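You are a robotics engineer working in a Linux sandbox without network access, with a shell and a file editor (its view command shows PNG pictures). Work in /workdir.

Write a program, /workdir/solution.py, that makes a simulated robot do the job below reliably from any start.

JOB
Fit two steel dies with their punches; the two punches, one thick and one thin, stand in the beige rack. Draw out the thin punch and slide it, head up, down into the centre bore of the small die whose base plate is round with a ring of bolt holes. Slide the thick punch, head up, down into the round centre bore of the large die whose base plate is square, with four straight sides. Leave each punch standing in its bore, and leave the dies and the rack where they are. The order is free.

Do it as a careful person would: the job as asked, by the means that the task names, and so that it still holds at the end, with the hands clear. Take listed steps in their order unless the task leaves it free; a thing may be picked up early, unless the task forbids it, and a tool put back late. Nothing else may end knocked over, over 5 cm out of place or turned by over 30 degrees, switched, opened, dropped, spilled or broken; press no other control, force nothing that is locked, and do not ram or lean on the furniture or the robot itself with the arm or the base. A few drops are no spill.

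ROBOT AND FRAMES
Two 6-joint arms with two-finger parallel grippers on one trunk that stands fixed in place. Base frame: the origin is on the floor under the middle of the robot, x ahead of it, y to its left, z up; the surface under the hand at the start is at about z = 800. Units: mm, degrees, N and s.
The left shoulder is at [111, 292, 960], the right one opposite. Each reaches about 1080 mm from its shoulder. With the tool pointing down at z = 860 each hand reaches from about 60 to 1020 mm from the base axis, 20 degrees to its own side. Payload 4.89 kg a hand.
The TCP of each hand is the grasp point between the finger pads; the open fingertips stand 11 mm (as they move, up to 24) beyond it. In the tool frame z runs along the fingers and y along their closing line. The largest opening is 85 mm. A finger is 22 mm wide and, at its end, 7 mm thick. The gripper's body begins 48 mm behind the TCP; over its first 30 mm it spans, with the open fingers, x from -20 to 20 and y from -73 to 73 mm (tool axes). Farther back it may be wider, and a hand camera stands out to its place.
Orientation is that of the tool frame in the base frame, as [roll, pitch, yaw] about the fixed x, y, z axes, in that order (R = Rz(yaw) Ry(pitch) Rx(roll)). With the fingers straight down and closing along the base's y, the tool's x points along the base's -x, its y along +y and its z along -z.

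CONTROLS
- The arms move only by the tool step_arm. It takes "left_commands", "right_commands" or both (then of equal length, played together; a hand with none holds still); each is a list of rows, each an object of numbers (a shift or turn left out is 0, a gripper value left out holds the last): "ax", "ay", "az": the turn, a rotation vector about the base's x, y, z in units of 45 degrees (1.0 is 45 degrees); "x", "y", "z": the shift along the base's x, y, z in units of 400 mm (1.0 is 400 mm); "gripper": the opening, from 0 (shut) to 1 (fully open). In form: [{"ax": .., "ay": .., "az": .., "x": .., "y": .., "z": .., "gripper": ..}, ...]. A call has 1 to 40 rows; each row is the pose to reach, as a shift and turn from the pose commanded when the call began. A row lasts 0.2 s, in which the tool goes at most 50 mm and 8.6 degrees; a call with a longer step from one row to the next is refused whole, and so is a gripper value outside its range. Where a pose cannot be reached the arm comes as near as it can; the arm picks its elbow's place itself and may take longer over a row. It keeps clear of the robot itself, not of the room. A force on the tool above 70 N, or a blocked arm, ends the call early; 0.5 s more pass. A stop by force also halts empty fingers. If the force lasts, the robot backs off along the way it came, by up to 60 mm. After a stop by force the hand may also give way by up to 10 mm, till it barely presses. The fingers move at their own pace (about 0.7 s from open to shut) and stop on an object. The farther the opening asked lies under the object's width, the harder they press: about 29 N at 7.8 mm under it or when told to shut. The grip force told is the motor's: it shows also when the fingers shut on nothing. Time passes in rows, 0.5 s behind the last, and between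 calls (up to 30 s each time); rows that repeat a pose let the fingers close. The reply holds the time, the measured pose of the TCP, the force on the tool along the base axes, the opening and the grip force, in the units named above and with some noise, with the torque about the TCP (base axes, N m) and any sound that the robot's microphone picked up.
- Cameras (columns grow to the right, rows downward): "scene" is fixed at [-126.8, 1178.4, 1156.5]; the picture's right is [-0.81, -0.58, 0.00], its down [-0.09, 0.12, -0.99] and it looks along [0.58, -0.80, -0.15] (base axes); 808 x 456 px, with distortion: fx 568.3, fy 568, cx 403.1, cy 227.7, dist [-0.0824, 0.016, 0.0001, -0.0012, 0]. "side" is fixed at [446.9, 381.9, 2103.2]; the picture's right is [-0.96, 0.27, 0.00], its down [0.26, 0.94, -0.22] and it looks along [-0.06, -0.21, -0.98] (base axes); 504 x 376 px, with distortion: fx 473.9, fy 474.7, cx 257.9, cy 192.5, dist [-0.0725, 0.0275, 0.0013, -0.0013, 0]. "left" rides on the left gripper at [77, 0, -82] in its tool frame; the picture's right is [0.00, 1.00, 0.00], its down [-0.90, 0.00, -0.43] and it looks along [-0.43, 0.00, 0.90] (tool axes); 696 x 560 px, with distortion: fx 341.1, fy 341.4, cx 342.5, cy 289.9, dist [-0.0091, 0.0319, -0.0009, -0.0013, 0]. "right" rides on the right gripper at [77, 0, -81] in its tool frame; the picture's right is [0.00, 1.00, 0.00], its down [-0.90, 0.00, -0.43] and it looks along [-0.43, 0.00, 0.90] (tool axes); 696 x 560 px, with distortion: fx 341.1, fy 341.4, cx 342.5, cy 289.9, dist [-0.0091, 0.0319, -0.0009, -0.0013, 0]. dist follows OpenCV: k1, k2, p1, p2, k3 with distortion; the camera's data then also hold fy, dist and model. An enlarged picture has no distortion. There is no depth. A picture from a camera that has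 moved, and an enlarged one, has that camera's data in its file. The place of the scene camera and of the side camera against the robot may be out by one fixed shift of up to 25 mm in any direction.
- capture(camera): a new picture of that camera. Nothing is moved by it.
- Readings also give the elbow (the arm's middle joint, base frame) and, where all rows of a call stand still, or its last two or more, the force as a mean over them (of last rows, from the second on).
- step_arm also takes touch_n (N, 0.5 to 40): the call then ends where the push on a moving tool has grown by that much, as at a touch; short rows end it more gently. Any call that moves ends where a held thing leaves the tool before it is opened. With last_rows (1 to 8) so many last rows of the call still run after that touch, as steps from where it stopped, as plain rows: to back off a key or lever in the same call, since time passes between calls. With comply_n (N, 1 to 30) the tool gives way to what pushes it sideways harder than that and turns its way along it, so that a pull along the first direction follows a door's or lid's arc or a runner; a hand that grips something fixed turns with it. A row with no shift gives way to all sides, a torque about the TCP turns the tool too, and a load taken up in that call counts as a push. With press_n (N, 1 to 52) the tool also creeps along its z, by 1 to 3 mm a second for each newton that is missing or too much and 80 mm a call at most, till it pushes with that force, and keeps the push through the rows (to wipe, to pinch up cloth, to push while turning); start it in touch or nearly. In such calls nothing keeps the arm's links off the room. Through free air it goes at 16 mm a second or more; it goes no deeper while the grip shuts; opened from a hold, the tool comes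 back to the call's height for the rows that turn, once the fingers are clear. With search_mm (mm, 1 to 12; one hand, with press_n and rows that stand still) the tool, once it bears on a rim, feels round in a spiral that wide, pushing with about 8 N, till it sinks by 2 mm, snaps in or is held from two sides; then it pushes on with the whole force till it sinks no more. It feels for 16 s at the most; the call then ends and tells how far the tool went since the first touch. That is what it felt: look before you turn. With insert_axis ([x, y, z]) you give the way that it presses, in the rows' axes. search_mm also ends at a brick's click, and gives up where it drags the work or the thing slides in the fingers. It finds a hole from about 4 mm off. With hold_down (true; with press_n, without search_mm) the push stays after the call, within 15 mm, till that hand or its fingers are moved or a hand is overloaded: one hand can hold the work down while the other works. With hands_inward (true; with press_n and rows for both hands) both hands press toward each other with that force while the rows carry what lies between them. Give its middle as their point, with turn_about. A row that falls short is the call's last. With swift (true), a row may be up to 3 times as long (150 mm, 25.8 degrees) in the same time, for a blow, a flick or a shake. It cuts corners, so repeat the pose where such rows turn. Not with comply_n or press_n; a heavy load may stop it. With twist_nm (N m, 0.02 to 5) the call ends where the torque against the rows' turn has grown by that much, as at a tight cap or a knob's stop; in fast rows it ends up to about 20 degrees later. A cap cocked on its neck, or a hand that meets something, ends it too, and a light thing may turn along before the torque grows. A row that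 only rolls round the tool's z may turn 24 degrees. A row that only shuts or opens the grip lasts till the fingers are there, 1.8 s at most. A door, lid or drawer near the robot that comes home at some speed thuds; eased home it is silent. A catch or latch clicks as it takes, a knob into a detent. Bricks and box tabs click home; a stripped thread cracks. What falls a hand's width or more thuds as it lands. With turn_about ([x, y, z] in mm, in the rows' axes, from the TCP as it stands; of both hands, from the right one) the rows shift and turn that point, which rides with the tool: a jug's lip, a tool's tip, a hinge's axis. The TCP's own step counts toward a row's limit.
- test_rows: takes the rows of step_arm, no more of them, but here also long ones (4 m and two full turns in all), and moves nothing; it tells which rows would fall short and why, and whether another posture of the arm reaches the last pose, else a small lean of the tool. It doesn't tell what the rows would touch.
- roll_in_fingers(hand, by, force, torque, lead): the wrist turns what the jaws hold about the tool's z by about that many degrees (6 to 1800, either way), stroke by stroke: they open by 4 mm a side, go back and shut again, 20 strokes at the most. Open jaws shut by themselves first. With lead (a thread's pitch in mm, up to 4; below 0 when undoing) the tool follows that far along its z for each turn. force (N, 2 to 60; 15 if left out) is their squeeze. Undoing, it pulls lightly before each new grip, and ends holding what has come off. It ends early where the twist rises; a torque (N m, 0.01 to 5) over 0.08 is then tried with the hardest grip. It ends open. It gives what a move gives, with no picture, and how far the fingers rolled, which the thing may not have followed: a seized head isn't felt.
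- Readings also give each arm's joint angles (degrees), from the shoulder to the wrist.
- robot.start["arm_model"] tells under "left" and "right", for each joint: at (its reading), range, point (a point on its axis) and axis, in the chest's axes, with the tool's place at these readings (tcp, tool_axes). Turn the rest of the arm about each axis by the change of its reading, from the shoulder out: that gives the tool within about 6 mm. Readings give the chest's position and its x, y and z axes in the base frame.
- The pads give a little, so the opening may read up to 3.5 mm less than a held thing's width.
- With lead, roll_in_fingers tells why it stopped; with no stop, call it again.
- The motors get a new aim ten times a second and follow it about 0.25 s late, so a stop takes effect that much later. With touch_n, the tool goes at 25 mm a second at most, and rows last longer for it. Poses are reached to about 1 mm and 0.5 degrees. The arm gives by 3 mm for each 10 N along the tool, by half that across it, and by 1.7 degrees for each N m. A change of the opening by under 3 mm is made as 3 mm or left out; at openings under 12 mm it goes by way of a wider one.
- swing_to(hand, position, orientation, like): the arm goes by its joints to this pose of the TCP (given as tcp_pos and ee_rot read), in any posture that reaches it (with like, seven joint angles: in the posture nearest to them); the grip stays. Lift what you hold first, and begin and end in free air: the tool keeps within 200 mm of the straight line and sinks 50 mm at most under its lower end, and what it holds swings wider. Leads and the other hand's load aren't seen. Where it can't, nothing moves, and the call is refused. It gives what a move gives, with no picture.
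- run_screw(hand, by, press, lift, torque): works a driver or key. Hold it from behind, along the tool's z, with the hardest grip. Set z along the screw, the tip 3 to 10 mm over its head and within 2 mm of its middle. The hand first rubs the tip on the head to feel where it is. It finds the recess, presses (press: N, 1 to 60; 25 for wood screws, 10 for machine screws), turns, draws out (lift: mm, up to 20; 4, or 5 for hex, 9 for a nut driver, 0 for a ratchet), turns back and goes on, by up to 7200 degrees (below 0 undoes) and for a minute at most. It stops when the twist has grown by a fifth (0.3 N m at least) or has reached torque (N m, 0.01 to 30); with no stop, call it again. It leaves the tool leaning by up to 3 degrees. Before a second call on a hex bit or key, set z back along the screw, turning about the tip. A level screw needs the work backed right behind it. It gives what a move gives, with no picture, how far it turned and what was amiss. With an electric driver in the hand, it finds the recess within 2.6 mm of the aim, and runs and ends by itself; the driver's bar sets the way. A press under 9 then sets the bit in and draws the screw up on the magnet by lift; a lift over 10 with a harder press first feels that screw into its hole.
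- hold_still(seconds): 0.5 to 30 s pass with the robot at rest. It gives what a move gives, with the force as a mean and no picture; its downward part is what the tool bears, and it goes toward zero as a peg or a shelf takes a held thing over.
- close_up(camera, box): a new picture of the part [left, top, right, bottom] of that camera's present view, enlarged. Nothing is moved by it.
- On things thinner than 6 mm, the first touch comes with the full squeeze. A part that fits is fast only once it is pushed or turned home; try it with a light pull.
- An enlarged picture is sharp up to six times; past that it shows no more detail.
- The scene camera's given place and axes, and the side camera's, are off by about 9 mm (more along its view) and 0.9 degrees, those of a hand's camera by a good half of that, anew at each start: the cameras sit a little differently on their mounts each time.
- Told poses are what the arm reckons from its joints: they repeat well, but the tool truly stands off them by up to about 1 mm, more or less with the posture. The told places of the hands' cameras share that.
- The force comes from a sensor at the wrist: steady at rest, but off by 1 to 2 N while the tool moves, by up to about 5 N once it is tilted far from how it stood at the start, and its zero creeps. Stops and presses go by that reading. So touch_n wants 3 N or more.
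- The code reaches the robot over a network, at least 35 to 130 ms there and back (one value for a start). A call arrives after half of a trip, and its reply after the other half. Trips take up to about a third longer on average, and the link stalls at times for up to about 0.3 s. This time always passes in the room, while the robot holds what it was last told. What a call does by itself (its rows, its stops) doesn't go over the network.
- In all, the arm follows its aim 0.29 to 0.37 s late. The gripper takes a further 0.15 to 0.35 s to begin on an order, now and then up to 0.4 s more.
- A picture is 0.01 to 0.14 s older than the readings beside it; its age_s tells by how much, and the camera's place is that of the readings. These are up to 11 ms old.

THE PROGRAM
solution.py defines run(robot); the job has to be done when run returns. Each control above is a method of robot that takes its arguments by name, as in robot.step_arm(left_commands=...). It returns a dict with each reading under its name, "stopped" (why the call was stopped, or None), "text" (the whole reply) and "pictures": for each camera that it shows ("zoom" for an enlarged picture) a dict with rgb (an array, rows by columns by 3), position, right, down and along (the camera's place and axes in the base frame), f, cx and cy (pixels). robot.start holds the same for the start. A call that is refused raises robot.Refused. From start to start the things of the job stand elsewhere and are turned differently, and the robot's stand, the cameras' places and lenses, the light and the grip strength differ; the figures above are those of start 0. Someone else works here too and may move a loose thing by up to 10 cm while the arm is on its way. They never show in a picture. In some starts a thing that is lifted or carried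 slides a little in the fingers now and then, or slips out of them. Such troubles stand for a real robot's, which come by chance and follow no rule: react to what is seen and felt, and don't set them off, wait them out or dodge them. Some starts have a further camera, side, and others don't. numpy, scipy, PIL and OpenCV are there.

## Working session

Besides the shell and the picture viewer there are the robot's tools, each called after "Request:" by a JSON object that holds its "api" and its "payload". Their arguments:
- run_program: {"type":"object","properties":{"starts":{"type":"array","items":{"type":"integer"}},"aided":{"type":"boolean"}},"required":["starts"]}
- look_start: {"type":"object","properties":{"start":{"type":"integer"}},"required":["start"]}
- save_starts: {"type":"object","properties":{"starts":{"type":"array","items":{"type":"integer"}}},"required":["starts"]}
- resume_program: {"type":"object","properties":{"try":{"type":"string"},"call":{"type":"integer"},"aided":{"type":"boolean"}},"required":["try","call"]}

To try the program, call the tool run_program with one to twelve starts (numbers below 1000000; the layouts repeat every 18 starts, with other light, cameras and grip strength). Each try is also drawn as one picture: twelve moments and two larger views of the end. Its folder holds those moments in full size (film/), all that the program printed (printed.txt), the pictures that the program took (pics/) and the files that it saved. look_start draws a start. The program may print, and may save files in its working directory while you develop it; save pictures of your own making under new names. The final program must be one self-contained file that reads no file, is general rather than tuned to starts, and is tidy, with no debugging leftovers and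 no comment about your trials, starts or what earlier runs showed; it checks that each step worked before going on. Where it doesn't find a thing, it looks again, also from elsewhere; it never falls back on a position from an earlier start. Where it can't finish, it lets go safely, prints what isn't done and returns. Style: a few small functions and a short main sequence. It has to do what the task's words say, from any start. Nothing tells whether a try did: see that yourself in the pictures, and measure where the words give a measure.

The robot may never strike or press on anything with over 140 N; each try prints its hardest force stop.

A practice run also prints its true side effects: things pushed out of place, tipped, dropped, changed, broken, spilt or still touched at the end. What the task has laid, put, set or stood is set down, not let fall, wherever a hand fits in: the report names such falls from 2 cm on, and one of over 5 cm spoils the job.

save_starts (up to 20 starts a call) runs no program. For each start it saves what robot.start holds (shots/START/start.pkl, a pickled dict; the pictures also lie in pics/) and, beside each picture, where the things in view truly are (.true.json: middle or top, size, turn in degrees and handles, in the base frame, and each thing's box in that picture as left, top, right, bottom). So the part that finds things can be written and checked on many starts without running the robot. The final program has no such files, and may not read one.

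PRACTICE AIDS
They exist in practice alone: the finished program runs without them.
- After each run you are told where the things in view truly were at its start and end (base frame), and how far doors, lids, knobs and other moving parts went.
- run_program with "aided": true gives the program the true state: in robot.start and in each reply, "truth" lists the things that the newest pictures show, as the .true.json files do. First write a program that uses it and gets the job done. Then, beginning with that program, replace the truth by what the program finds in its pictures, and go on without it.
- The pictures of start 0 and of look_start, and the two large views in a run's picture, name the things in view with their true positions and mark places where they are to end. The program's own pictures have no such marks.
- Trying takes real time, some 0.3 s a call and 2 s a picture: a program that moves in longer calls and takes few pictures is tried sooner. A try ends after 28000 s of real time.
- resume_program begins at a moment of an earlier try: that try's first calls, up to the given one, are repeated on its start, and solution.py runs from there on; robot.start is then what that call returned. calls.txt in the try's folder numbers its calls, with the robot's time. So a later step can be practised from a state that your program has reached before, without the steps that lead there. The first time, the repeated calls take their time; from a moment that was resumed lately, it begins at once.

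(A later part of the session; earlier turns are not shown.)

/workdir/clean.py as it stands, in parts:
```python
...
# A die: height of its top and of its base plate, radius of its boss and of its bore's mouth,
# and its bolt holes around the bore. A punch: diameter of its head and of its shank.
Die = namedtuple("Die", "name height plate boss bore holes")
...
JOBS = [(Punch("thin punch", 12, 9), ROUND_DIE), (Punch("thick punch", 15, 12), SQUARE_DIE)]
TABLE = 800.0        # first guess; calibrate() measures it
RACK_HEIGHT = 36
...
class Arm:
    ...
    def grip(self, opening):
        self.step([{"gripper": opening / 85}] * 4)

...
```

Request:
{"api": "run_program", "payload": {"starts": [228,229,230,231,232,233,3001,4502,77773,123454,500005,999996]}}

```text
start 228: the program ran to its end; ended at 146 s after 91 calls; force stops 0; side effects: none; picture: runs/015_start228/film.png
truly, at the start (base frame, mm): thin punch middle [462.0, -130.0, 853.0], turned -90.0 degrees; 19b-110 die bore top [546.0, 87.0, 800.0], turned -10.0 degrees; thick punch middle [498.0, -130.0, 853.0], turned -90.0 degrees; square-flanged die middle [609.0, 336.0, 828.0], turned 41.0 degrees; punch rack middle [480.0, -130.0, 818.0], turned -90.0 degrees; small parts tray middle [585.0, -130.0, 810.0], turned -90.0 degrees; hex die insert middle [762.0, 285.0, 806.0], turned -90.0 degrees; large hex die lock screw middle [827.0, 268.0, 844.0], turned to 0.0 degrees (shut 0.0, open 360.0); large hex die middle [827.0, 268.0, 831.0], turned -93.0 degrees; large hex-bored die middle [782.0, 136.0, 828.0], turned -92.0 degrees; field meter middle [492.0, -320.0, 816.0], turned -90.0 degrees; small hex key middle [664.0, -325.0, 809.0], turned -90.0 degrees; round-flanged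 die middle [549.0, 97.0, 822.0], turned -16.0 degrees; stub punch bag middle [724.0, 60.0, 837.0], turned -90.0 degrees; field meter's power key middle [430.0, -366.0, 832.0], slid to -0.0 (shut 0.0, open 2.0); large hex-bored die middle [862.0, 140.0, 828.0], turned -92.0 degrees
truly, at the end (base frame, mm): thin punch middle [546.0, 87.0, 847.0], turned -90.0 degrees; 19b-110 die bore top [546.0, 87.0, 800.0], turned -10.0 degrees; thick punch middle [619.0, 326.0, 847.0], turned -91.0 degrees; square-flanged die middle [609.0, 336.0, 828.0], turned 41.0 degrees; hex die insert middle [762.0, 285.0, 806.0], turned -90.0 degrees; large hex die lock screw middle [827.0, 268.0, 844.0], turned to 0.0 degrees (shut 0.0, open 360.0); large hex die middle [827.0, 268.0, 831.0], turned -93.0 degrees; large hex-bored die middle [782.0, 136.0, 828.0], turned -92.0 degrees; round-flanged die middle [549.0, 97.0, 822.0], turned -16.0 degrees; field meter's power key middle [430.0, -366.0, 832.0], slid to -0.0 (shut 0.0, open 2.0); small hex-bored die middle [894.0, 424.0, 822.0], turned -96.0 degrees; large hex-bored die middle [862.0, 140.0, 828.0], turned -92.0 degrees; stub punch bag middle [724.0, 60.0, 837.0], turned -90.0 degrees; marker pen middle [934.0, 271.0, 805.0], turned -48.0 degrees; field meter middle [492.0, -320.0, 816.0], turned -90.0 degrees; labelled insert pack middle [808.0, 59.0, 824.0], turned -90.0 degrees
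truly, parts that move: large hex die lock screw turns from 0 (shut) to 360 (open) degrees: 0 at the start, 0 to 0 on the way, 0 at the end; field meter's power key slides from 0 (shut) to 2 (open) mm: -0 at the start, -0 to -0 on the way, -0 at the end
The thin punch stands in the round die.
The thick punch stands in the square die.

start 229: the program ran to its end; ended at 153 s after 97 calls; force stops 0; side effects: none; picture: runs/015_start229/film.png
truly, at the start (base frame, mm): thin punch middle [412.0, -130.0, 853.0], turned -90.0 degrees; 19b-110 die bore top [529.0, 93.0, 800.0], turned -67.0 degrees; thick punch middle [448.0, -130.0, 853.0], turned -90.0 degrees; 19b-410 die bore top [520.0, 285.0, 800.0], turned 153.0 degrees; small parts tray middle [535.0, -130.0, 810.0], turned -90.0 degrees; punch rack middle [430.0, -130.0, 818.0], turned -90.0 degrees; small hex key middle [614.0, -325.0, 809.0], turned -90.0 degrees; field meter middle [442.0, -320.0, 816.0], turned -90.0 degrees; field meter's power key middle [380.0, -366.0, 832.0], slid to -0.0 (shut 0.0, open 2.0); square-flanged die middle [514.0, 272.0, 828.0], turned 152.0 degrees; large hex key middle [728.0, -405.0, 812.0], turned -90.0 degrees; stub punch bag middle [674.0, 60.0, 837.0], turned -90.0 degrees; punch blank bag middle [789.0, -7.0, 840.0], turned -90.0 degrees; round-flanged die middle [539.0, 96.0, 822.0], turned -72.0 degrees; hex die insert middle [712.0, 285.0, 806.0], turned -90.0 degrees; large hex die lock screw middle [777.0, 268.0, 844.0], turned to 0.0 degrees (shut 0.0, open 360.0)
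truly, at the end (base frame, mm): thin punch middle [529.0, 93.0, 847.0], turned -90.0 degrees; 19b-110 die bore top [529.0, 93.0, 800.0], turned -67.0 degrees; thick punch middle [520.0, 285.0, 847.0], turned -87.0 degrees; 19b-410 die bore top [520.0, 285.0, 800.0], turned 153.0 degrees; square-flanged die middle [514.0, 272.0, 828.0], turned 152.0 degrees; round-flanged die middle [539.0, 96.0, 822.0], turned -72.0 degrees; hex die insert middle [712.0, 285.0, 806.0], turned -90.0 degrees; large hex die lock screw middle [777.0, 268.0, 844.0], turned to 0.0 degrees (shut 0.0, open 360.0); large hex die middle [777.0, 268.0, 831.0], turned -93.0 degrees; large hex-bored die middle [732.0, 136.0, 828.0], turned -92.0 degrees; field meter's power key middle [380.0, -366.0, 832.0], slid to -0.0 (shut 0.0, open 2.0); stub punch bag middle [674.0, 60.0, 837.0], turned -90.0 degrees; field meter middle [442.0, -320.0, 816.0], turned -90.0 degrees; large hex-bored die middle [812.0, 140.0, 828.0], turned -92.0 degrees; labelled insert pack middle [758.0, 59.0, 824.0], turned -90.0 degrees; small hex-bored die middle [844.0, 424.0, 822.0], turned -96.0 degrees
truly, parts that move: field meter's power key slides from 0 (shut) to 2 (open) mm: -0 at the start, -0 to -0 on the way, -0 at the end; large hex die lock screw turns from 0 (shut) to 360 (open) degrees: 0 at the start, 0 to 0 on the way, 0 at the end; carbide insert slides from 0 (shut) to 10 (open) mm: 0 at the start, 0 to 0 on the way, 0 at the end
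The thin punch stands in the round die.
The thick punch stands in the square die.

start 230: the program ran to its end; ended at 158 s after 109 calls; force stops 0; side effects: none; picture: runs/015_start230/film.png
truly, at the start (base frame, mm): thin punch middle [412.0, -180.0, 853.0], turned -90.0 degrees; 19b-110 die bore top [375.0, 56.0, 800.0], turned 127.0 degrees; thick punch middle [448.0, -180.0, 853.0], turned -90.0 degrees; small hex key middle [614.0, -375.0, 809.0], turned -90.0 degrees; large hex key middle [728.0, -455.0, 812.0], turned -90.0 degrees; large hex die lock screw middle [777.0, 218.0, 844.0], turned to 0.0 degrees (shut 0.0, open 360.0); large hex-bored die middle [732.0, 86.0, 828.0], turned -92.0 degrees; small parts tray middle [535.0, -180.0, 810.0], turned -90.0 degrees; hex die insert middle [712.0, 235.0, 806.0], turned -90.0 degrees; large hex die middle [777.0, 218.0, 831.0], turned -93.0 degrees; field meter middle [442.0, -370.0, 816.0], turned -90.0 degrees; stub punch bag middle [674.0, 10.0, 837.0], turned -90.0 degrees; large hex-bored die middle [812.0, 90.0, 828.0], turned -92.0 degrees; punch rack middle [430.0, -180.0, 818.0], turned -90.0 degrees; labelled insert pack middle [758.0, 9.0, 824.0], turned -90.0 degrees; punch blank bag middle [789.0, -57.0, 840.0], turned -90.0 degrees
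truly, at the end (base frame, mm): thin punch middle [375.0, 56.0, 847.0], turned -91.0 degrees; 19b-110 die bore top [375.0, 56.0, 800.0], turned 127.0 degrees; thick punch middle [359.0, 235.0, 847.0], turned -92.0 degrees; square-flanged die middle [361.0, 221.0, 828.0], turned -177.0 degrees; round-flanged die middle [366.0, 51.0, 822.0], turned 121.0 degrees; field meter's power key middle [380.0, -416.0, 832.0], slid to -0.0 (shut 0.0, open 2.0); field meter middle [442.0, -370.0, 816.0], turned -90.0 degrees; small hex key middle [614.0, -375.0, 809.0], turned -90.0 degrees
truly, parts that move: large hex die lock screw turns from 0 (shut) to 360 (open) degrees: 0 at the start, 0 to 0 on the way, 0 at the end; field meter's power key slides from 0 (shut) to 2 (open) mm: -0 at the start, -0 to -0 on the way, -0 at the end
The thin punch stands in the round die.
The thick punch stands in the square die.

start 231: the program ran to its end; ended at 171 s after 115 calls; force stops 0; side effects: none; picture: runs/015_start231/film.png
truly, at the start (base frame, mm): thin punch middle [462.0, -180.0, 853.0], turned -90.0 degrees; 19b-110 die bore top [425.0, -6.0, 800.0], turned 93.0 degrees; thick punch middle [498.0, -180.0, 853.0], turned -90.0 degrees; 19b-410 die bore top [620.0, 129.0, 800.0], turned 83.0 degrees; square-flanged die middle [606.0, 130.0, 828.0], turned 81.0 degrees; small hex key middle [665.0, -375.0, 809.0], turned -90.0 degrees; field meter middle [492.0, -370.0, 816.0], turned -90.0 degrees; round-flanged die middle [415.0, -6.0, 822.0], turned 88.0 degrees; large hex key middle [778.0, -455.0, 812.0], turned -90.0 degrees; field meter's power key middle [430.0, -416.0, 832.0], slid to -0.0 (shut 0.0, open 2.0); small parts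 tray middle [585.0, -180.0, 810.0], turned -90.0 degrees; large hex-bored die middle [782.0, 86.0, 828.0], turned -92.0 degrees; stub punch bag middle [724.0, 10.0, 837.0], turned -90.0 degrees; punch rack middle [480.0, -180.0, 818.0], turned -90.0 degrees; hex die insert middle [762.0, 235.0, 806.0], turned -90.0 degrees; large hex die lock screw middle [827.0, 218.0, 844.0], turned to 0.0 degrees (shut 0.0, open 360.0)
truly, at the end (base frame, mm): thin punch middle [425.0, -6.0, 847.0], turned -90.0 degrees; 19b-110 die bore top [425.0, -6.0, 800.0], turned 93.0 degrees; thick punch middle [620.0, 129.0, 847.0], turned -92.0 degrees; 19b-410 die bore top [620.0, 129.0, 800.0], turned 83.0 degrees; square-flanged die middle [606.0, 130.0, 828.0], turned 81.0 degrees; large hex-bored die middle [782.0, 86.0, 828.0], turned -92.0 degrees; stub punch bag middle [724.0, 10.0, 837.0], turned -90.0 degrees; large hex die middle [827.0, 218.0, 831.0], turned -93.0 degrees; labelled insert pack middle [808.0, 9.0, 824.0], turned -90.0 degrees; large hex-bored die middle [862.0, 90.0, 828.0], turned -92.0 degrees; round-flanged die middle [415.0, -6.0, 822.0], turned 88.0 degrees; punch blank bag middle [839.0, -57.0, 840.0], turned -90.0 degrees; field meter's power key middle [430.0, -416.0, 832.0], slid to -0.0 (shut 0.0, open 2.0); stepped die bag middle [887.0, -53.0, 855.0], turned -90.0 degrees; field meter middle [492.0, -370.0, 816.0], turned -90.0 degrees; small parts tray middle [585.0, -180.0, 810.0], turned -90.0 degrees
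truly, parts that move: field meter's power key slides from 0 (shut) to 2 (open) mm: -0 at the start, -0 to -0 on the way, -0 at the end; large hex die lock screw turns from 0 (shut) to 360 (open) degrees: 0 at the start, 0 to 0 on the way, 0 at the end
The thin punch stands in the round die.
The thick punch stands in the square die.

start 232: the program ran to its end; ended at 160 s after 109 calls; force stops 0; side effects: none; picture: runs/015_start232/film.png
truly, at the start (base frame, mm): thin punch middle [362.0, -130.0, 853.0], turned -90.0 degrees; 19b-110 die bore top [338.0, 105.0, 800.0], turned 36.0 degrees; thick punch middle [398.0, -130.0, 853.0], turned -90.0 degrees; square-flanged die middle [476.0, 308.0, 828.0], turned -46.0 degrees; hex die insert middle [662.0, 285.0, 806.0], turned -90.0 degrees; small parts tray middle [485.0, -130.0, 810.0], turned -90.0 degrees; large hex die lock screw middle [727.0, 268.0, 844.0], turned to 0.0 degrees (shut 0.0, open 360.0); large hex die middle [727.0, 268.0, 831.0], turned -93.0 degrees; punch rack middle [380.0, -130.0, 818.0], turned -90.0 degrees; small hex key middle [564.0, -325.0, 809.0], turned -90.0 degrees; stub punch bag middle [624.0, 60.0, 837.0], turned -90.0 degrees; punch blank bag middle [739.0, -7.0, 840.0], turned -90.0 degrees; small hex-bored die middle [794.0, 424.0, 822.0], turned -96.0 degrees; large hex-bored die middle [682.0, 136.0, 828.0], turned -92.0 degrees; field meter middle [392.0, -320.0, 816.0], turned -90.0 degrees; large hex key middle [678.0, -405.0, 812.0], turned -90.0 degrees
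truly, at the end (base frame, mm): thin punch middle [338.0, 105.0, 847.0], turned -91.0 degrees; 19b-110 die bore top [338.0, 105.0, 800.0], turned 36.0 degrees; thick punch middle [467.0, 298.0, 847.0], turned -82.0 degrees; square-flanged die middle [476.0, 308.0, 828.0], turned -46.0 degrees; hex die insert middle [662.0, 285.0, 806.0], turned -90.0 degrees; round-flanged die middle [333.0, 114.0, 822.0], turned 30.0 degrees; large hex die lock screw middle [727.0, 268.0, 844.0], turned to 0.0 degrees (shut 0.0, open 360.0); large hex die middle [727.0, 268.0, 831.0], turned -93.0 degrees; large hex-bored die middle [682.0, 136.0, 828.0], turned -92.0 degrees; field meter's power key middle [330.0, -366.0, 832.0], slid to -0.0 (shut 0.0, open 2.0); stub punch bag middle [624.0, 60.0, 837.0], turned -90.0 degrees; field meter middle [392.0, -320.0, 816.0], turned -90.0 degrees; large hex-bored die middle [762.0, 140.0, 828.0], turned -92.0 degrees; labelled insert pack middle [708.0, 59.0, 824.0], turned -90.0 degrees; small hex-bored die middle [794.0, 424.0, 822.0], turned -96.0 degrees; small hex key middle [564.0, -325.0, 809.0], turned -90.0 degrees
truly, parts that move: large hex die lock screw turns from 0 (shut) to 360 (open) degrees: 0 at the start, 0 to 0 on the way, 0 at the end; field meter's power key slides from 0 (shut) to 2 (open) mm: -0 at the start, -0 to -0 on the way, -0 at the end; carbide insert slides from 0 (shut) to 10 (open) mm: 0 at the start, 0 to 0 on the way, 0 at the end
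The thin punch stands in the round die.
The thick punch stands in the square die.

start 233: the program ran to its end; ended at 160 s after 103 calls; force stops 0; side effects: none; picture: runs/015_start233/film.png
truly, at the start (base frame, mm): thin punch middle [462.0, -180.0, 853.0], turned -90.0 degrees; 19b-110 die bore top [607.0, -48.0, 800.0], turned -17.0 degrees; thick punch middle [498.0, -180.0, 853.0], turned -90.0 degrees; 19b-410 die bore top [539.0, 146.0, 800.0], turned 166.0 degrees; square-flanged die middle [536.0, 132.0, 828.0], turned 165.0 degrees; round-flanged die middle [611.0, -39.0, 822.0], turned -23.0 degrees; large hex-bored die middle [782.0, 86.0, 828.0], turned -92.0 degrees; stub punch bag middle [724.0, 10.0, 837.0], turned -90.0 degrees; field meter middle [492.0, -370.0, 816.0], turned -90.0 degrees; hex die insert middle [762.0, 235.0, 806.0], turned -90.0 degrees; large hex die lock screw middle [827.0, 218.0, 844.0], turned to 0.0 degrees (shut 0.0, open 360.0); small hex key middle [664.0, -375.0, 809.0], turned -90.0 degrees; field meter's power key middle [430.0, -416.0, 832.0], slid to -0.0 (shut 0.0, open 2.0); large hex die middle [827.0, 218.0, 831.0], turned -93.0 degrees; punch rack middle [480.0, -180.0, 818.0], turned -90.0 degrees; small parts tray middle [585.0, -180.0, 810.0], turned -90.0 degrees
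truly, at the end (base frame, mm): thin punch middle [607.0, -48.0, 847.0], turned -90.0 degrees; 19b-110 die bore top [607.0, -48.0, 800.0], turned -17.0 degrees; thick punch middle [539.0, 146.0, 847.0], turned -90.0 degrees; square-flanged die middle [536.0, 132.0, 828.0], turned 165.0 degrees; round-flanged die middle [611.0, -39.0, 822.0], turned -23.0 degrees; large hex-bored die middle [782.0, 86.0, 828.0], turned -92.0 degrees; stub punch bag middle [724.0, 10.0, 837.0], turned -90.0 degrees; hex die insert middle [762.0, 235.0, 806.0], turned -90.0 degrees; field meter's power key middle [430.0, -416.0, 832.0], slid to -0.0 (shut 0.0, open 2.0); large hex die lock screw middle [827.0, 218.0, 844.0], turned to 0.0 degrees (shut 0.0, open 360.0); large hex die middle [827.0, 218.0, 831.0], turned -93.0 degrees; labelled insert pack middle [808.0, 9.0, 824.0], turned -90.0 degrees; field meter middle [492.0, -370.0, 816.0], turned -90.0 degrees; large hex-bored die middle [862.0, 90.0, 828.0], turned -92.0 degrees; punch blank bag middle [839.0, -57.0, 840.0], turned -90.0 degrees; punch rack middle [480.0, -180.0, 818.0], turned -90.0 degrees
truly, parts that move: large hex die lock screw turns from 0 (shut) to 360 (open) degrees: 0 at the start, 0 to 0 on the way, 0 at the end; field meter's power key slides from 0 (shut) to 2 (open) mm: -0 at the start, -0 to -0 on the way, -0 at the end
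The thin punch stands in the round die.
The thick punch stands in the square die.

start 3001: the program ran to its end; ended at 153 s after 103 calls; force stops 0; side effects: none; picture: runs/015_start3001/film.png
truly, at the start (base frame, mm): thin punch middle [412.0, -130.0, 853.0], turned -90.0 degrees; 19b-110 die bore top [529.0, 93.0, 800.0], turned -66.0 degrees; thick punch middle [448.0, -130.0, 853.0], turned -90.0 degrees; 19b-410 die bore top [520.0, 285.0, 800.0], turned 153.0 degrees; large hex die lock screw middle [777.0, 268.0, 844.0], turned to 0.0 degrees (shut 0.0, open 360.0); hex die insert middle [712.0, 285.0, 806.0], turned -90.0 degrees; square-flanged die middle [514.0, 272.0, 828.0], turned 152.0 degrees; large hex die middle [777.0, 268.0, 831.0], turned -93.0 degrees; small parts tray middle [535.0, -130.0, 810.0], turned -90.0 degrees; small hex-bored die middle [844.0, 424.0, 822.0], turned -96.0 degrees; punch rack middle [430.0, -130.0, 818.0], turned -90.0 degrees; small hex key middle [615.0, -325.0, 809.0], turned -90.0 degrees; large hex-bored die middle [732.0, 136.0, 828.0], turned -92.0 degrees; field meter middle [442.0, -320.0, 816.0], turned -90.0 degrees; marker pen middle [884.0, 271.0, 805.0], turned -48.0 degrees; small round-bored die middle [903.0, 423.0, 822.0], turned -96.0 degrees
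truly, at the end (base frame, mm): thin punch middle [529.0, 93.0, 847.0], turned -90.0 degrees; 19b-110 die bore top [529.0, 93.0, 800.0], turned -67.0 degrees; thick punch middle [520.0, 286.0, 847.0], turned -84.0 degrees; square-flanged die middle [514.0, 272.0, 828.0], turned 152.0 degrees; round-flanged die middle [539.0, 96.0, 822.0], turned -72.0 degrees; hex die insert middle [712.0, 285.0, 806.0], turned -90.0 degrees; large hex die lock screw middle [777.0, 268.0, 844.0], turned to 0.0 degrees (shut 0.0, open 360.0); large hex die middle [777.0, 268.0, 831.0], turned -93.0 degrees; large hex-bored die middle [732.0, 136.0, 828.0], turned -92.0 degrees; field meter's power key middle [380.0, -366.0, 832.0], slid to -0.0 (shut 0.0, open 2.0); stub punch bag middle [674.0, 60.0, 837.0], turned -90.0 degrees; field meter middle [442.0, -320.0, 816.0], turned -90.0 degrees; large hex-bored die middle [812.0, 140.0, 828.0], turned -92.0 degrees; labelled insert pack middle [758.0, 59.0, 824.0], turned -90.0 degrees; small hex-bored die middle [844.0, 424.0, 822.0], turned -96.0 degrees; marker pen middle [884.0, 271.0, 805.0], turned -48.0 degrees
truly, parts that move: large hex die lock screw turns from 0 (shut) to 360 (open) degrees: 0 at the start, 0 to 0 on the way, 0 at the end; field meter's power key slides from 0 (shut) to 2 (open) mm: -0 at the start, -0 to -0 on the way, -0 at the end
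The thin punch stands in the round die.
The thick punch stands in the square die.

start 4502: the program ran to its end; ended at 154 s after 105 calls; force stops 0; side effects: none; picture: runs/015_start4502/film.png
truly, at the start (base frame, mm): thin punch middle [362.0, -180.0, 853.0], turned -90.0 degrees; 19b-110 die bore top [337.0, 93.0, 800.0], turned 27.0 degrees; thick punch middle [398.0, -180.0, 853.0], turned -90.0 degrees; 19b-410 die bore top [494.0, 258.0, 800.0], turned -160.0 degrees; large hex key middle [678.0, -455.0, 812.0], turned -90.0 degrees; small hex key middle [564.0, -375.0, 809.0], turned -90.0 degrees; large hex die lock screw middle [727.0, 218.0, 844.0], turned to 0.0 degrees (shut 0.0, open 360.0); large hex die middle [727.0, 218.0, 831.0], turned -93.0 degrees; hex die insert middle [662.0, 235.0, 806.0], turned -90.0 degrees; small hex-bored die middle [794.0, 374.0, 822.0], turned -96.0 degrees; square-flanged die middle [499.0, 245.0, 828.0], turned -162.0 degrees; small parts tray middle [485.0, -180.0, 810.0], turned -90.0 degrees; small round-bored die middle [853.0, 373.0, 822.0], turned -96.0 degrees; field meter middle [392.0, -370.0, 816.0], turned -90.0 degrees; demagnetiser middle [820.0, -580.0, 847.0], turned -90.0 degrees; marker pen middle [834.0, 221.0, 805.0], turned -48.0 degrees
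truly, at the end (base frame, mm): thin punch middle [337.0, 93.0, 847.0], turned -90.0 degrees; 19b-110 die bore top [337.0, 93.0, 800.0], turned 27.0 degrees; thick punch middle [494.0, 257.0, 847.0], turned -88.0 degrees; square-flanged die middle [499.0, 245.0, 828.0], turned -162.0 degrees; hex die insert middle [662.0, 235.0, 806.0], turned -90.0 degrees; large hex die lock screw middle [727.0, 218.0, 844.0], turned to 0.0 degrees (shut 0.0, open 360.0); round-flanged die middle [333.0, 102.0, 822.0], turned 21.0 degrees; large hex die middle [727.0, 218.0, 831.0], turned -93.0 degrees; large hex-bored die middle [682.0, 86.0, 828.0], turned -92.0 degrees; field meter's power key middle [330.0, -416.0, 832.0], slid to -0.0 (shut 0.0, open 2.0); field meter middle [392.0, -370.0, 816.0], turned -90.0 degrees; stub punch bag middle [624.0, 10.0, 837.0], turned -90.0 degrees; large hex-bored die middle [762.0, 90.0, 828.0], turned -92.0 degrees; small hex-bored die middle [794.0, 374.0, 822.0], turned -96.0 degrees; labelled insert pack middle [708.0, 9.0, 824.0], turned -90.0 degrees; small hex key middle [564.0, -375.0, 809.0], turned -90.0 degrees
truly, parts that move: large hex die lock screw turns from 0 (shut) to 360 (open) degrees: 0 at the start, 0 to 0 on the way, 0 at the end; field meter's power key slides from 0 (shut) to 2 (open) mm: -0 at the start, -0 to -0 on the way, -0 at the end
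The thin punch stands in the round die.
The thick punch stands in the square die.

start 77773: the program ran to its end; ended at 142 s after 91 calls; force stops 0; side effects: none; picture: runs/015_start77773/film.png
truly, at the start (base frame, mm): thin punch middle [412.0, -130.0, 853.0], turned -90.0 degrees; 19b-110 die bore top [529.0, 93.0, 800.0], turned -67.0 degrees; thick punch middle [448.0, -130.0, 853.0], turned -90.0 degrees; square-flanged die middle [514.0, 272.0, 828.0], turned 152.0 degrees; round-flanged die middle [539.0, 96.0, 822.0], turned -72.0 degrees; small parts tray middle [535.0, -130.0, 810.0], turned -90.0 degrees; punch rack middle [430.0, -130.0, 818.0], turned -90.0 degrees; field meter middle [442.0, -320.0, 816.0], turned -90.0 degrees; small hex key middle [614.0, -325.0, 809.0], turned -90.0 degrees; large hex-bored die middle [732.0, 136.0, 828.0], turned -92.0 degrees; hex die insert middle [712.0, 285.0, 806.0], turned -90.0 degrees; field meter's power key middle [380.0, -366.0, 832.0], slid to -0.0 (shut 0.0, open 2.0); large hex die lock screw middle [777.0, 268.0, 844.0], turned to 0.0 degrees (shut 0.0, open 360.0); stub punch bag middle [674.0, 60.0, 837.0], turned -90.0 degrees; large hex die middle [777.0, 268.0, 831.0], turned -93.0 degrees; large hex key middle [728.0, -405.0, 812.0], turned -90.0 degrees
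truly, at the end (base frame, mm): thin punch middle [529.0, 93.0, 847.0], turned -90.0 degrees; 19b-110 die bore top [529.0, 93.0, 800.0], turned -67.0 degrees; thick punch middle [520.0, 285.0, 847.0], turned -88.0 degrees; square-flanged die middle [514.0, 272.0, 828.0], turned 152.0 degrees; round-flanged die middle [539.0, 96.0, 822.0], turned -72.0 degrees; hex die insert middle [712.0, 285.0, 806.0], turned -90.0 degrees; large hex die lock screw middle [777.0, 268.0, 844.0], turned to 0.0 degrees (shut 0.0, open 360.0); large hex die middle [777.0, 268.0, 831.0], turned -93.0 degrees; large hex-bored die middle [732.0, 136.0, 828.0], turned -92.0 degrees; field meter's power key middle [380.0, -366.0, 832.0], slid to -0.0 (shut 0.0, open 2.0); stub punch bag middle [674.0, 60.0, 837.0], turned -90.0 degrees; field meter middle [442.0, -320.0, 816.0], turned -90.0 degrees; large hex-bored die middle [812.0, 140.0, 828.0], turned -92.0 degrees; labelled insert pack middle [758.0, 59.0, 824.0], turned -90.0 degrees; small hex-bored die middle [844.0, 424.0, 822.0], turned -96.0 degrees; punch blank bag middle [789.0, -7.0, 840.0], turned -90.0 degrees
truly, parts that move: field meter's power key slides from 0 (shut) to 2 (open) mm: -0 at the start, -0 to -0 on the way, -0 at the end; large hex die lock screw turns from 0 (shut) to 360 (open) degrees: 0 at the start, 0 to 0 on the way, 0 at the end
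The thin punch stands in the round die.
The thick punch stands in the square die.

start 123454: the program ran to its end; ended at 154 s after 103 calls; force stops 0; side effects: none; picture: runs/015_start123454/film.png
truly, at the start (base frame, mm): thin punch middle [462.0, -180.0, 853.0], turned -90.0 degrees; 19b-110 die bore top [420.0, 115.0, 800.0], turned 20.0 degrees; thick punch middle [498.0, -180.0, 853.0], turned -90.0 degrees; 19b-410 die bore top [608.0, 122.0, 800.0], turned 116.0 degrees; small hex key middle [664.0, -375.0, 809.0], turned -90.0 degrees; square-flanged die middle [596.0, 115.0, 828.0], turned 114.0 degrees; small parts tray middle [585.0, -180.0, 810.0], turned -90.0 degrees; large hex key middle [778.0, -455.0, 812.0], turned -90.0 degrees; round-flanged die middle [417.0, 125.0, 822.0], turned 15.0 degrees; field meter middle [492.0, -370.0, 816.0], turned -90.0 degrees; punch rack middle [480.0, -180.0, 818.0], turned -90.0 degrees; field meter's power key middle [430.0, -416.0, 832.0], slid to -0.0 (shut 0.0, open 2.0); punch blank bag middle [839.0, -57.0, 840.0], turned -90.0 degrees; large hex-bored die middle [782.0, 86.0, 828.0], turned -92.0 degrees; stub punch bag middle [724.0, 10.0, 837.0], turned -90.0 degrees; hex die insert middle [762.0, 235.0, 806.0], turned -90.0 degrees
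truly, at the end (base frame, mm): thin punch middle [420.0, 115.0, 847.0], turned -90.0 degrees; 19b-110 die bore top [420.0, 115.0, 800.0], turned 20.0 degrees; thick punch middle [609.0, 122.0, 847.0], turned -91.0 degrees; 19b-410 die bore top [608.0, 122.0, 800.0], turned 116.0 degrees; square-flanged die middle [596.0, 115.0, 828.0], turned 114.0 degrees; large hex-bored die middle [782.0, 86.0, 828.0], turned -92.0 degrees; stub punch bag middle [724.0, 10.0, 837.0], turned -90.0 degrees; round-flanged die middle [417.0, 125.0, 822.0], turned 15.0 degrees; hex die insert middle [762.0, 235.0, 806.0], turned -90.0 degrees; large hex die lock screw middle [827.0, 218.0, 844.0], turned to 0.0 degrees (shut 0.0, open 360.0); large hex die middle [827.0, 218.0, 831.0], turned -93.0 degrees; labelled insert pack middle [808.0, 9.0, 824.0], turned -90.0 degrees; large hex-bored die middle [862.0, 90.0, 828.0], turned -92.0 degrees; punch blank bag middle [839.0, -57.0, 840.0], turned -90.0 degrees; field meter's power key middle [430.0, -416.0, 832.0], slid to -0.0 (shut 0.0, open 2.0); stepped die bag middle [887.0, -53.0, 855.0], turned -90.0 degrees
truly, parts that move: field meter's power key slides from 0 (shut) to 2 (open) mm: -0 at the start, -0 to -0 on the way, -0 at the end; large hex die lock screw turns from 0 (shut) to 360 (open) degrees: 0 at the start, 0 to 0 on the way, 0 at the end
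The thin punch stands in the round die.
The thick punch stands in the square die.

start 500005: the program ran to its end; ended at 152 s after 103 calls; force stops 0; side effects: none; picture: runs/015_start500005/film.png
truly, at the start (base frame, mm): thin punch middle [362.0, -130.0, 853.0], turned -90.0 degrees; 19b-110 die bore top [318.0, 18.0, 800.0], turned -129.0 degrees; thick punch middle [398.0, -130.0, 853.0], turned -90.0 degrees; square-flanged die middle [499.0, 262.0, 828.0], turned 101.0 degrees; large hex die lock screw middle [727.0, 268.0, 844.0], turned to 0.0 degrees (shut 0.0, open 360.0); large hex-bored die middle [682.0, 136.0, 828.0], turned -92.0 degrees; hex die insert middle [662.0, 285.0, 806.0], turned -90.0 degrees; large hex die middle [727.0, 268.0, 831.0], turned -93.0 degrees; small hex key middle [564.0, -325.0, 809.0], turned -90.0 degrees; large hex-bored die middle [762.0, 140.0, 828.0], turned -92.0 degrees; stub punch bag middle [624.0, 60.0, 837.0], turned -90.0 degrees; field meter middle [392.0, -320.0, 816.0], turned -90.0 degrees; labelled insert pack middle [708.0, 59.0, 824.0], turned -90.0 degrees; small parts tray middle [485.0, -130.0, 810.0], turned -90.0 degrees; punch rack middle [380.0, -130.0, 818.0], turned -90.0 degrees; field meter's power key middle [330.0, -366.0, 832.0], slid to -0.0 (shut 0.0, open 2.0)
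truly, at the end (base frame, mm): thin punch middle [319.0, 18.0, 847.0], turned -90.0 degrees; 19b-110 die bore top [318.0, 18.0, 800.0], turned -129.0 degrees; thick punch middle [512.0, 266.0, 847.0], turned -85.0 degrees; square-flanged die middle [499.0, 262.0, 828.0], turned 101.0 degrees; hex die insert middle [662.0, 285.0, 806.0], turned -90.0 degrees; large hex die lock screw middle [727.0, 268.0, 844.0], turned to 0.0 degrees (shut 0.0, open 360.0); large hex die middle [727.0, 268.0, 831.0], turned -93.0 degrees; large hex-bored die middle [682.0, 136.0, 828.0], turned -92.0 degrees; stub punch bag middle [624.0, 60.0, 837.0], turned -90.0 degrees; large hex-bored die middle [762.0, 140.0, 828.0], turned -92.0 degrees; field meter's power key middle [330.0, -366.0, 832.0], slid to -0.0 (shut 0.0, open 2.0); labelled insert pack middle [708.0, 59.0, 824.0], turned -90.0 degrees; field meter middle [392.0, -320.0, 816.0], turned -90.0 degrees; round-flanged die middle [325.0, 11.0, 822.0], turned -135.0 degrees; small hex-bored die middle [794.0, 424.0, 822.0], turned -96.0 degrees; marker pen middle [834.0, 271.0, 805.0], turned -48.0 degrees
truly, parts that move: large hex die lock screw turns from 0 (shut) to 360 (open) degrees: 0 at the start, 0 to 0 on the way, 0 at the end; field meter's power key slides from 0 (shut) to 2 (open) mm: -0 at the start, -0 to -0 on the way, -0 at the end
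The thin punch stands in the round die.
The thick punch stands in the square die.

start 999996: the program ran to its end; ended at 144 s after 97 calls; force stops 0; side effects: none; picture: runs/015_start999996/film.png
truly, at the start (base frame, mm): thin punch middle [362.0, -180.0, 853.0], turned -90.0 degrees; 19b-110 die bore top [369.0, 16.0, 800.0], turned -95.0 degrees; thick punch middle [398.0, -180.0, 853.0], turned -90.0 degrees; large hex die lock screw middle [727.0, 218.0, 844.0], turned to 0.0 degrees (shut 0.0, open 360.0); large hex die middle [727.0, 218.0, 831.0], turned -93.0 degrees; hex die insert middle [662.0, 235.0, 806.0], turned -90.0 degrees; large hex-bored die middle [682.0, 86.0, 828.0], turned -92.0 degrees; large hex-bored die middle [762.0, 90.0, 828.0], turned -92.0 degrees; small hex key middle [564.0, -375.0, 809.0], turned -90.0 degrees; large hex key middle [678.0, -455.0, 812.0], turned -90.0 degrees; marker pen middle [834.0, 221.0, 805.0], turned -48.0 degrees; small hex-bored die middle [794.0, 374.0, 822.0], turned -96.0 degrees; square-flanged die middle [404.0, 151.0, 828.0], turned -12.0 degrees; labelled insert pack middle [708.0, 9.0, 824.0], turned -90.0 degrees; stub punch bag middle [624.0, 10.0, 837.0], turned -90.0 degrees; large round-bored die middle [842.0, 86.0, 828.0], turned -92.0 degrees
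truly, at the end (base frame, mm): thin punch middle [369.0, 16.0, 847.0], turned -90.0 degrees; 19b-110 die bore top [369.0, 16.0, 800.0], turned -95.0 degrees; thick punch middle [402.0, 137.0, 847.0], turned -90.0 degrees; square-flanged die middle [404.0, 151.0, 828.0], turned -12.0 degrees; round-flanged die middle [379.0, 14.0, 822.0], turned -101.0 degrees; stub punch bag middle [624.0, 10.0, 837.0], turned -90.0 degrees; field meter's power key middle [330.0, -416.0, 832.0], slid to -0.0 (shut 0.0, open 2.0); large hex-bored die middle [682.0, 86.0, 828.0], turned -92.0 degrees; hex die insert middle [662.0, 235.0, 806.0], turned -90.0 degrees; field meter middle [392.0, -370.0, 816.0], turned -90.0 degrees; punch rack middle [380.0, -180.0, 818.0], turned -90.0 degrees; large hex die lock screw middle [727.0, 218.0, 844.0], turned to 0.0 degrees (shut 0.0, open 360.0); large hex die middle [727.0, 218.0, 831.0], turned -93.0 degrees; small parts tray middle [485.0, -180.0, 810.0], turned -90.0 degrees; labelled insert pack middle [708.0, 9.0, 824.0], turned -90.0 degrees; small hex key middle [564.0, -375.0, 809.0], turned -90.0 degrees
truly, parts that move: large hex die lock screw turns from 0 (shut) to 360 (open) degrees: 0 at the start, 0 to 0 on the way, 0 at the end; field meter's power key slides from 0 (shut) to 2 (open) mm: -0 at the start, -0 to -0 on the way, -0 at the end
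The thin punch stands in the round die.
The thick punch stands in the square die.
```

View /workdir/runs/015_start230/film.png

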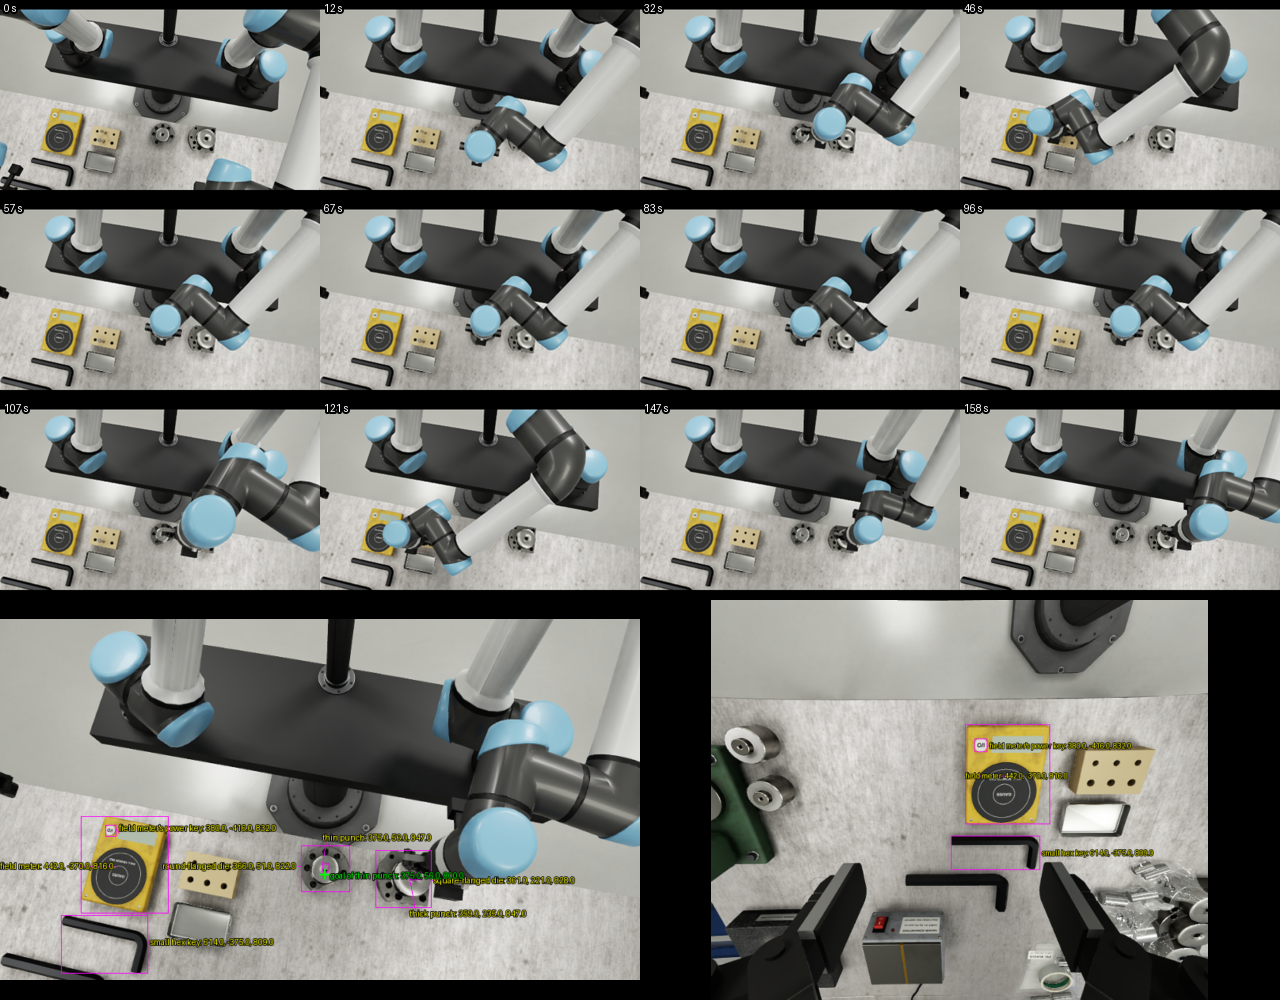

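```bash
cd /workdir; awk '{print $4}' runs/015_start4502/calls.txt | uniq -c | awk '{printf "%s:%s ", substr($2,1,3),$1}'; echo; sed -n '/^class Arm/,$p' solution.py | sed -n '68,200p' | head -75
```

```text
ste:3 cap:1 ste:1 clo:1 ste:1 clo:1 ste:1 clo:1 ste:1 clo:1 ste:1 clo:1 ste:1 clo:1 ste:1 clo:1 ste:1 clo:1 ste:1 clo:1 ste:1 clo:1 ste:1 clo:1 ste:2 cap:1 ste:1 clo:1 ste:2 cap:1 ste:5 clo:1 ste:1 clo:1 ste:2 clo:1 ste:19 cap:1 ste:7 cap:1 ste:1 clo:1 ste:1 cap:1 ste:1 clo:1 ste:2 cap:1 ste:5 clo:1 ste:2 clo:1 ste:7 cap:1 ste:6 
        """Takes a picture: the whole view, or enlarged around a point."""
        if point is None:
            return View(self.robot.capture(camera=self.side)["pictures"][self.side], self.mount)
        first = self.robot.start["pictures"][self.side]
        (place, turn), (first_place, first_turn) = self.pose(), self.pose(self.robot.start)
        outline = first_place + (first_turn * turn.inv()).apply(point + radius * ring(16) - place)
        pixels, size = View(first, self.mount).project(outline), np.array(first["rgb"].shape[1::-1])
        box = np.r_[pixels.min(0).clip(0, size - 60), pixels.max(0).clip(60, size)].astype(int)
        reply = self.robot.close_up(camera=self.side, box=box.tolist())
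        return View(reply["pictures"]["zoom"], self.mount)


# ---------------------------------------------------------------- the steps

def likely_places(arm, finder, last_seen):
    """Where a thing was last seen, then the best matches from one viewpoint after another."""
    if last_seen:
        yield last_seen.centre
    for place in np.array(VIEWPOINTS, float):
        arm.move(place)
        view = arm.look()
        if arm.white is None:
            pixels = view.picture["rgb"].reshape(-1, 3).astype(float)
            pixels = pixels[(pixels.min(1) > 30) & (pixels.max(1) < 250)]
            arm.white = np.median(pixels / pixels.mean(1, keepdims=True), 0)
        sites = sorted(finder(arm, view, np.array([480, place[1]]), 300), key=lambda site: -site.score)
        yield from [site.centre for site in sites[:2] if site.score > 0.7]


def locate(arm, name, finder, last_seen=None):
    """Finds a thing and confirms it from straight above; gives its site and that view."""
    for guess in likely_places(arm, finder, last_seen):
        for _ in range(3):
            arm.move(np.array([guess[0] + 70, guess[1], arm.table + TRAVEL]))
            view = arm.look(guess, 100)
            site = max(finder(arm, view, guess, 70), key=lambda site: site.score, default=None)
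            if site is None or site.score < 0.6:
                break
            if np.linalg.norm(site.centre - guess) > 10:
                guess = site.centre
            elif site.score > 0.87:
                return site, view
            else:
                break
    raise Failure(f"the {name} was not found")


def calibrate(arm, die, bore):
    """Learns how the camera truly sits, and the table's height, from views of one bore."""
    pictures = []
    arm.mount = np.zeros(6)
    for *angles, in_tool in CALIBRATION:
        turn = pointing_down(*angles)
        arm.move(bore - turn.apply(in_tool), turn)
        pictures.append(arm.look(bore, 32).picture)
        bore, arm.mount, agreeing = fit_mount(die, pictures, bore, arm.mount)
    bore, arm.mount, agreeing = fit_mount(die, pictures, bore, arm.mount)
    if agreeing < len(pictures) - 2:
        arm.mount = np.zeros(6)
        raise Failure("the views of the bore do not agree")
    arm.table, arm.calibrated = bore[2] - die.height, True
    arm.rise()


def draw_out(arm, punch):
    """Takes the punch out of the rack; gives the rack's site and the mouth of the emptied hole."""
    rack, view = locate(arm, "rack", find_racks)
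    stick_out = (RACK_FLOOR + PUNCH_LENGTH - RACK_HEIGHT) * UP
    top, match = find_head(punch, arm, view, rack.centre + stick_out, 55)
    if match < 0.75:
        raise Failure("its head was not found in the rack")
    if not (arm.come_over(top, 40, rack.yaw) and in_place(arm.look(), rack)):
        raise Failure("the hand did not come over it")
    if not arm.move_to_height(top[2] - GRIP_DEPTH, pace=10, touch_n=8):
        raise Failure("the fingers met something on the way down")
```

```bash
cd /workdir; python3 - <<'E'
s=open('clean.py').read()
s=s.replace("TABLE = 800.0        # first","TABLE = 800.0       # first")
s=s.replace("A punch: diameter of its head and of its shank.","A punch: width of its head, and of its shank in the grip.")
open('clean.py','w').write(s)
E
cp clean.py solution.py; python3 -c "import solution"; grep -nE "open\(|truth|start [0-9]|debug|TODO" solution.py; wc -l solution.py; awk 'length>104 {print FILENAME": "FNR}' solution.py
```

```text
490 solution.py
solution.py: 175
```

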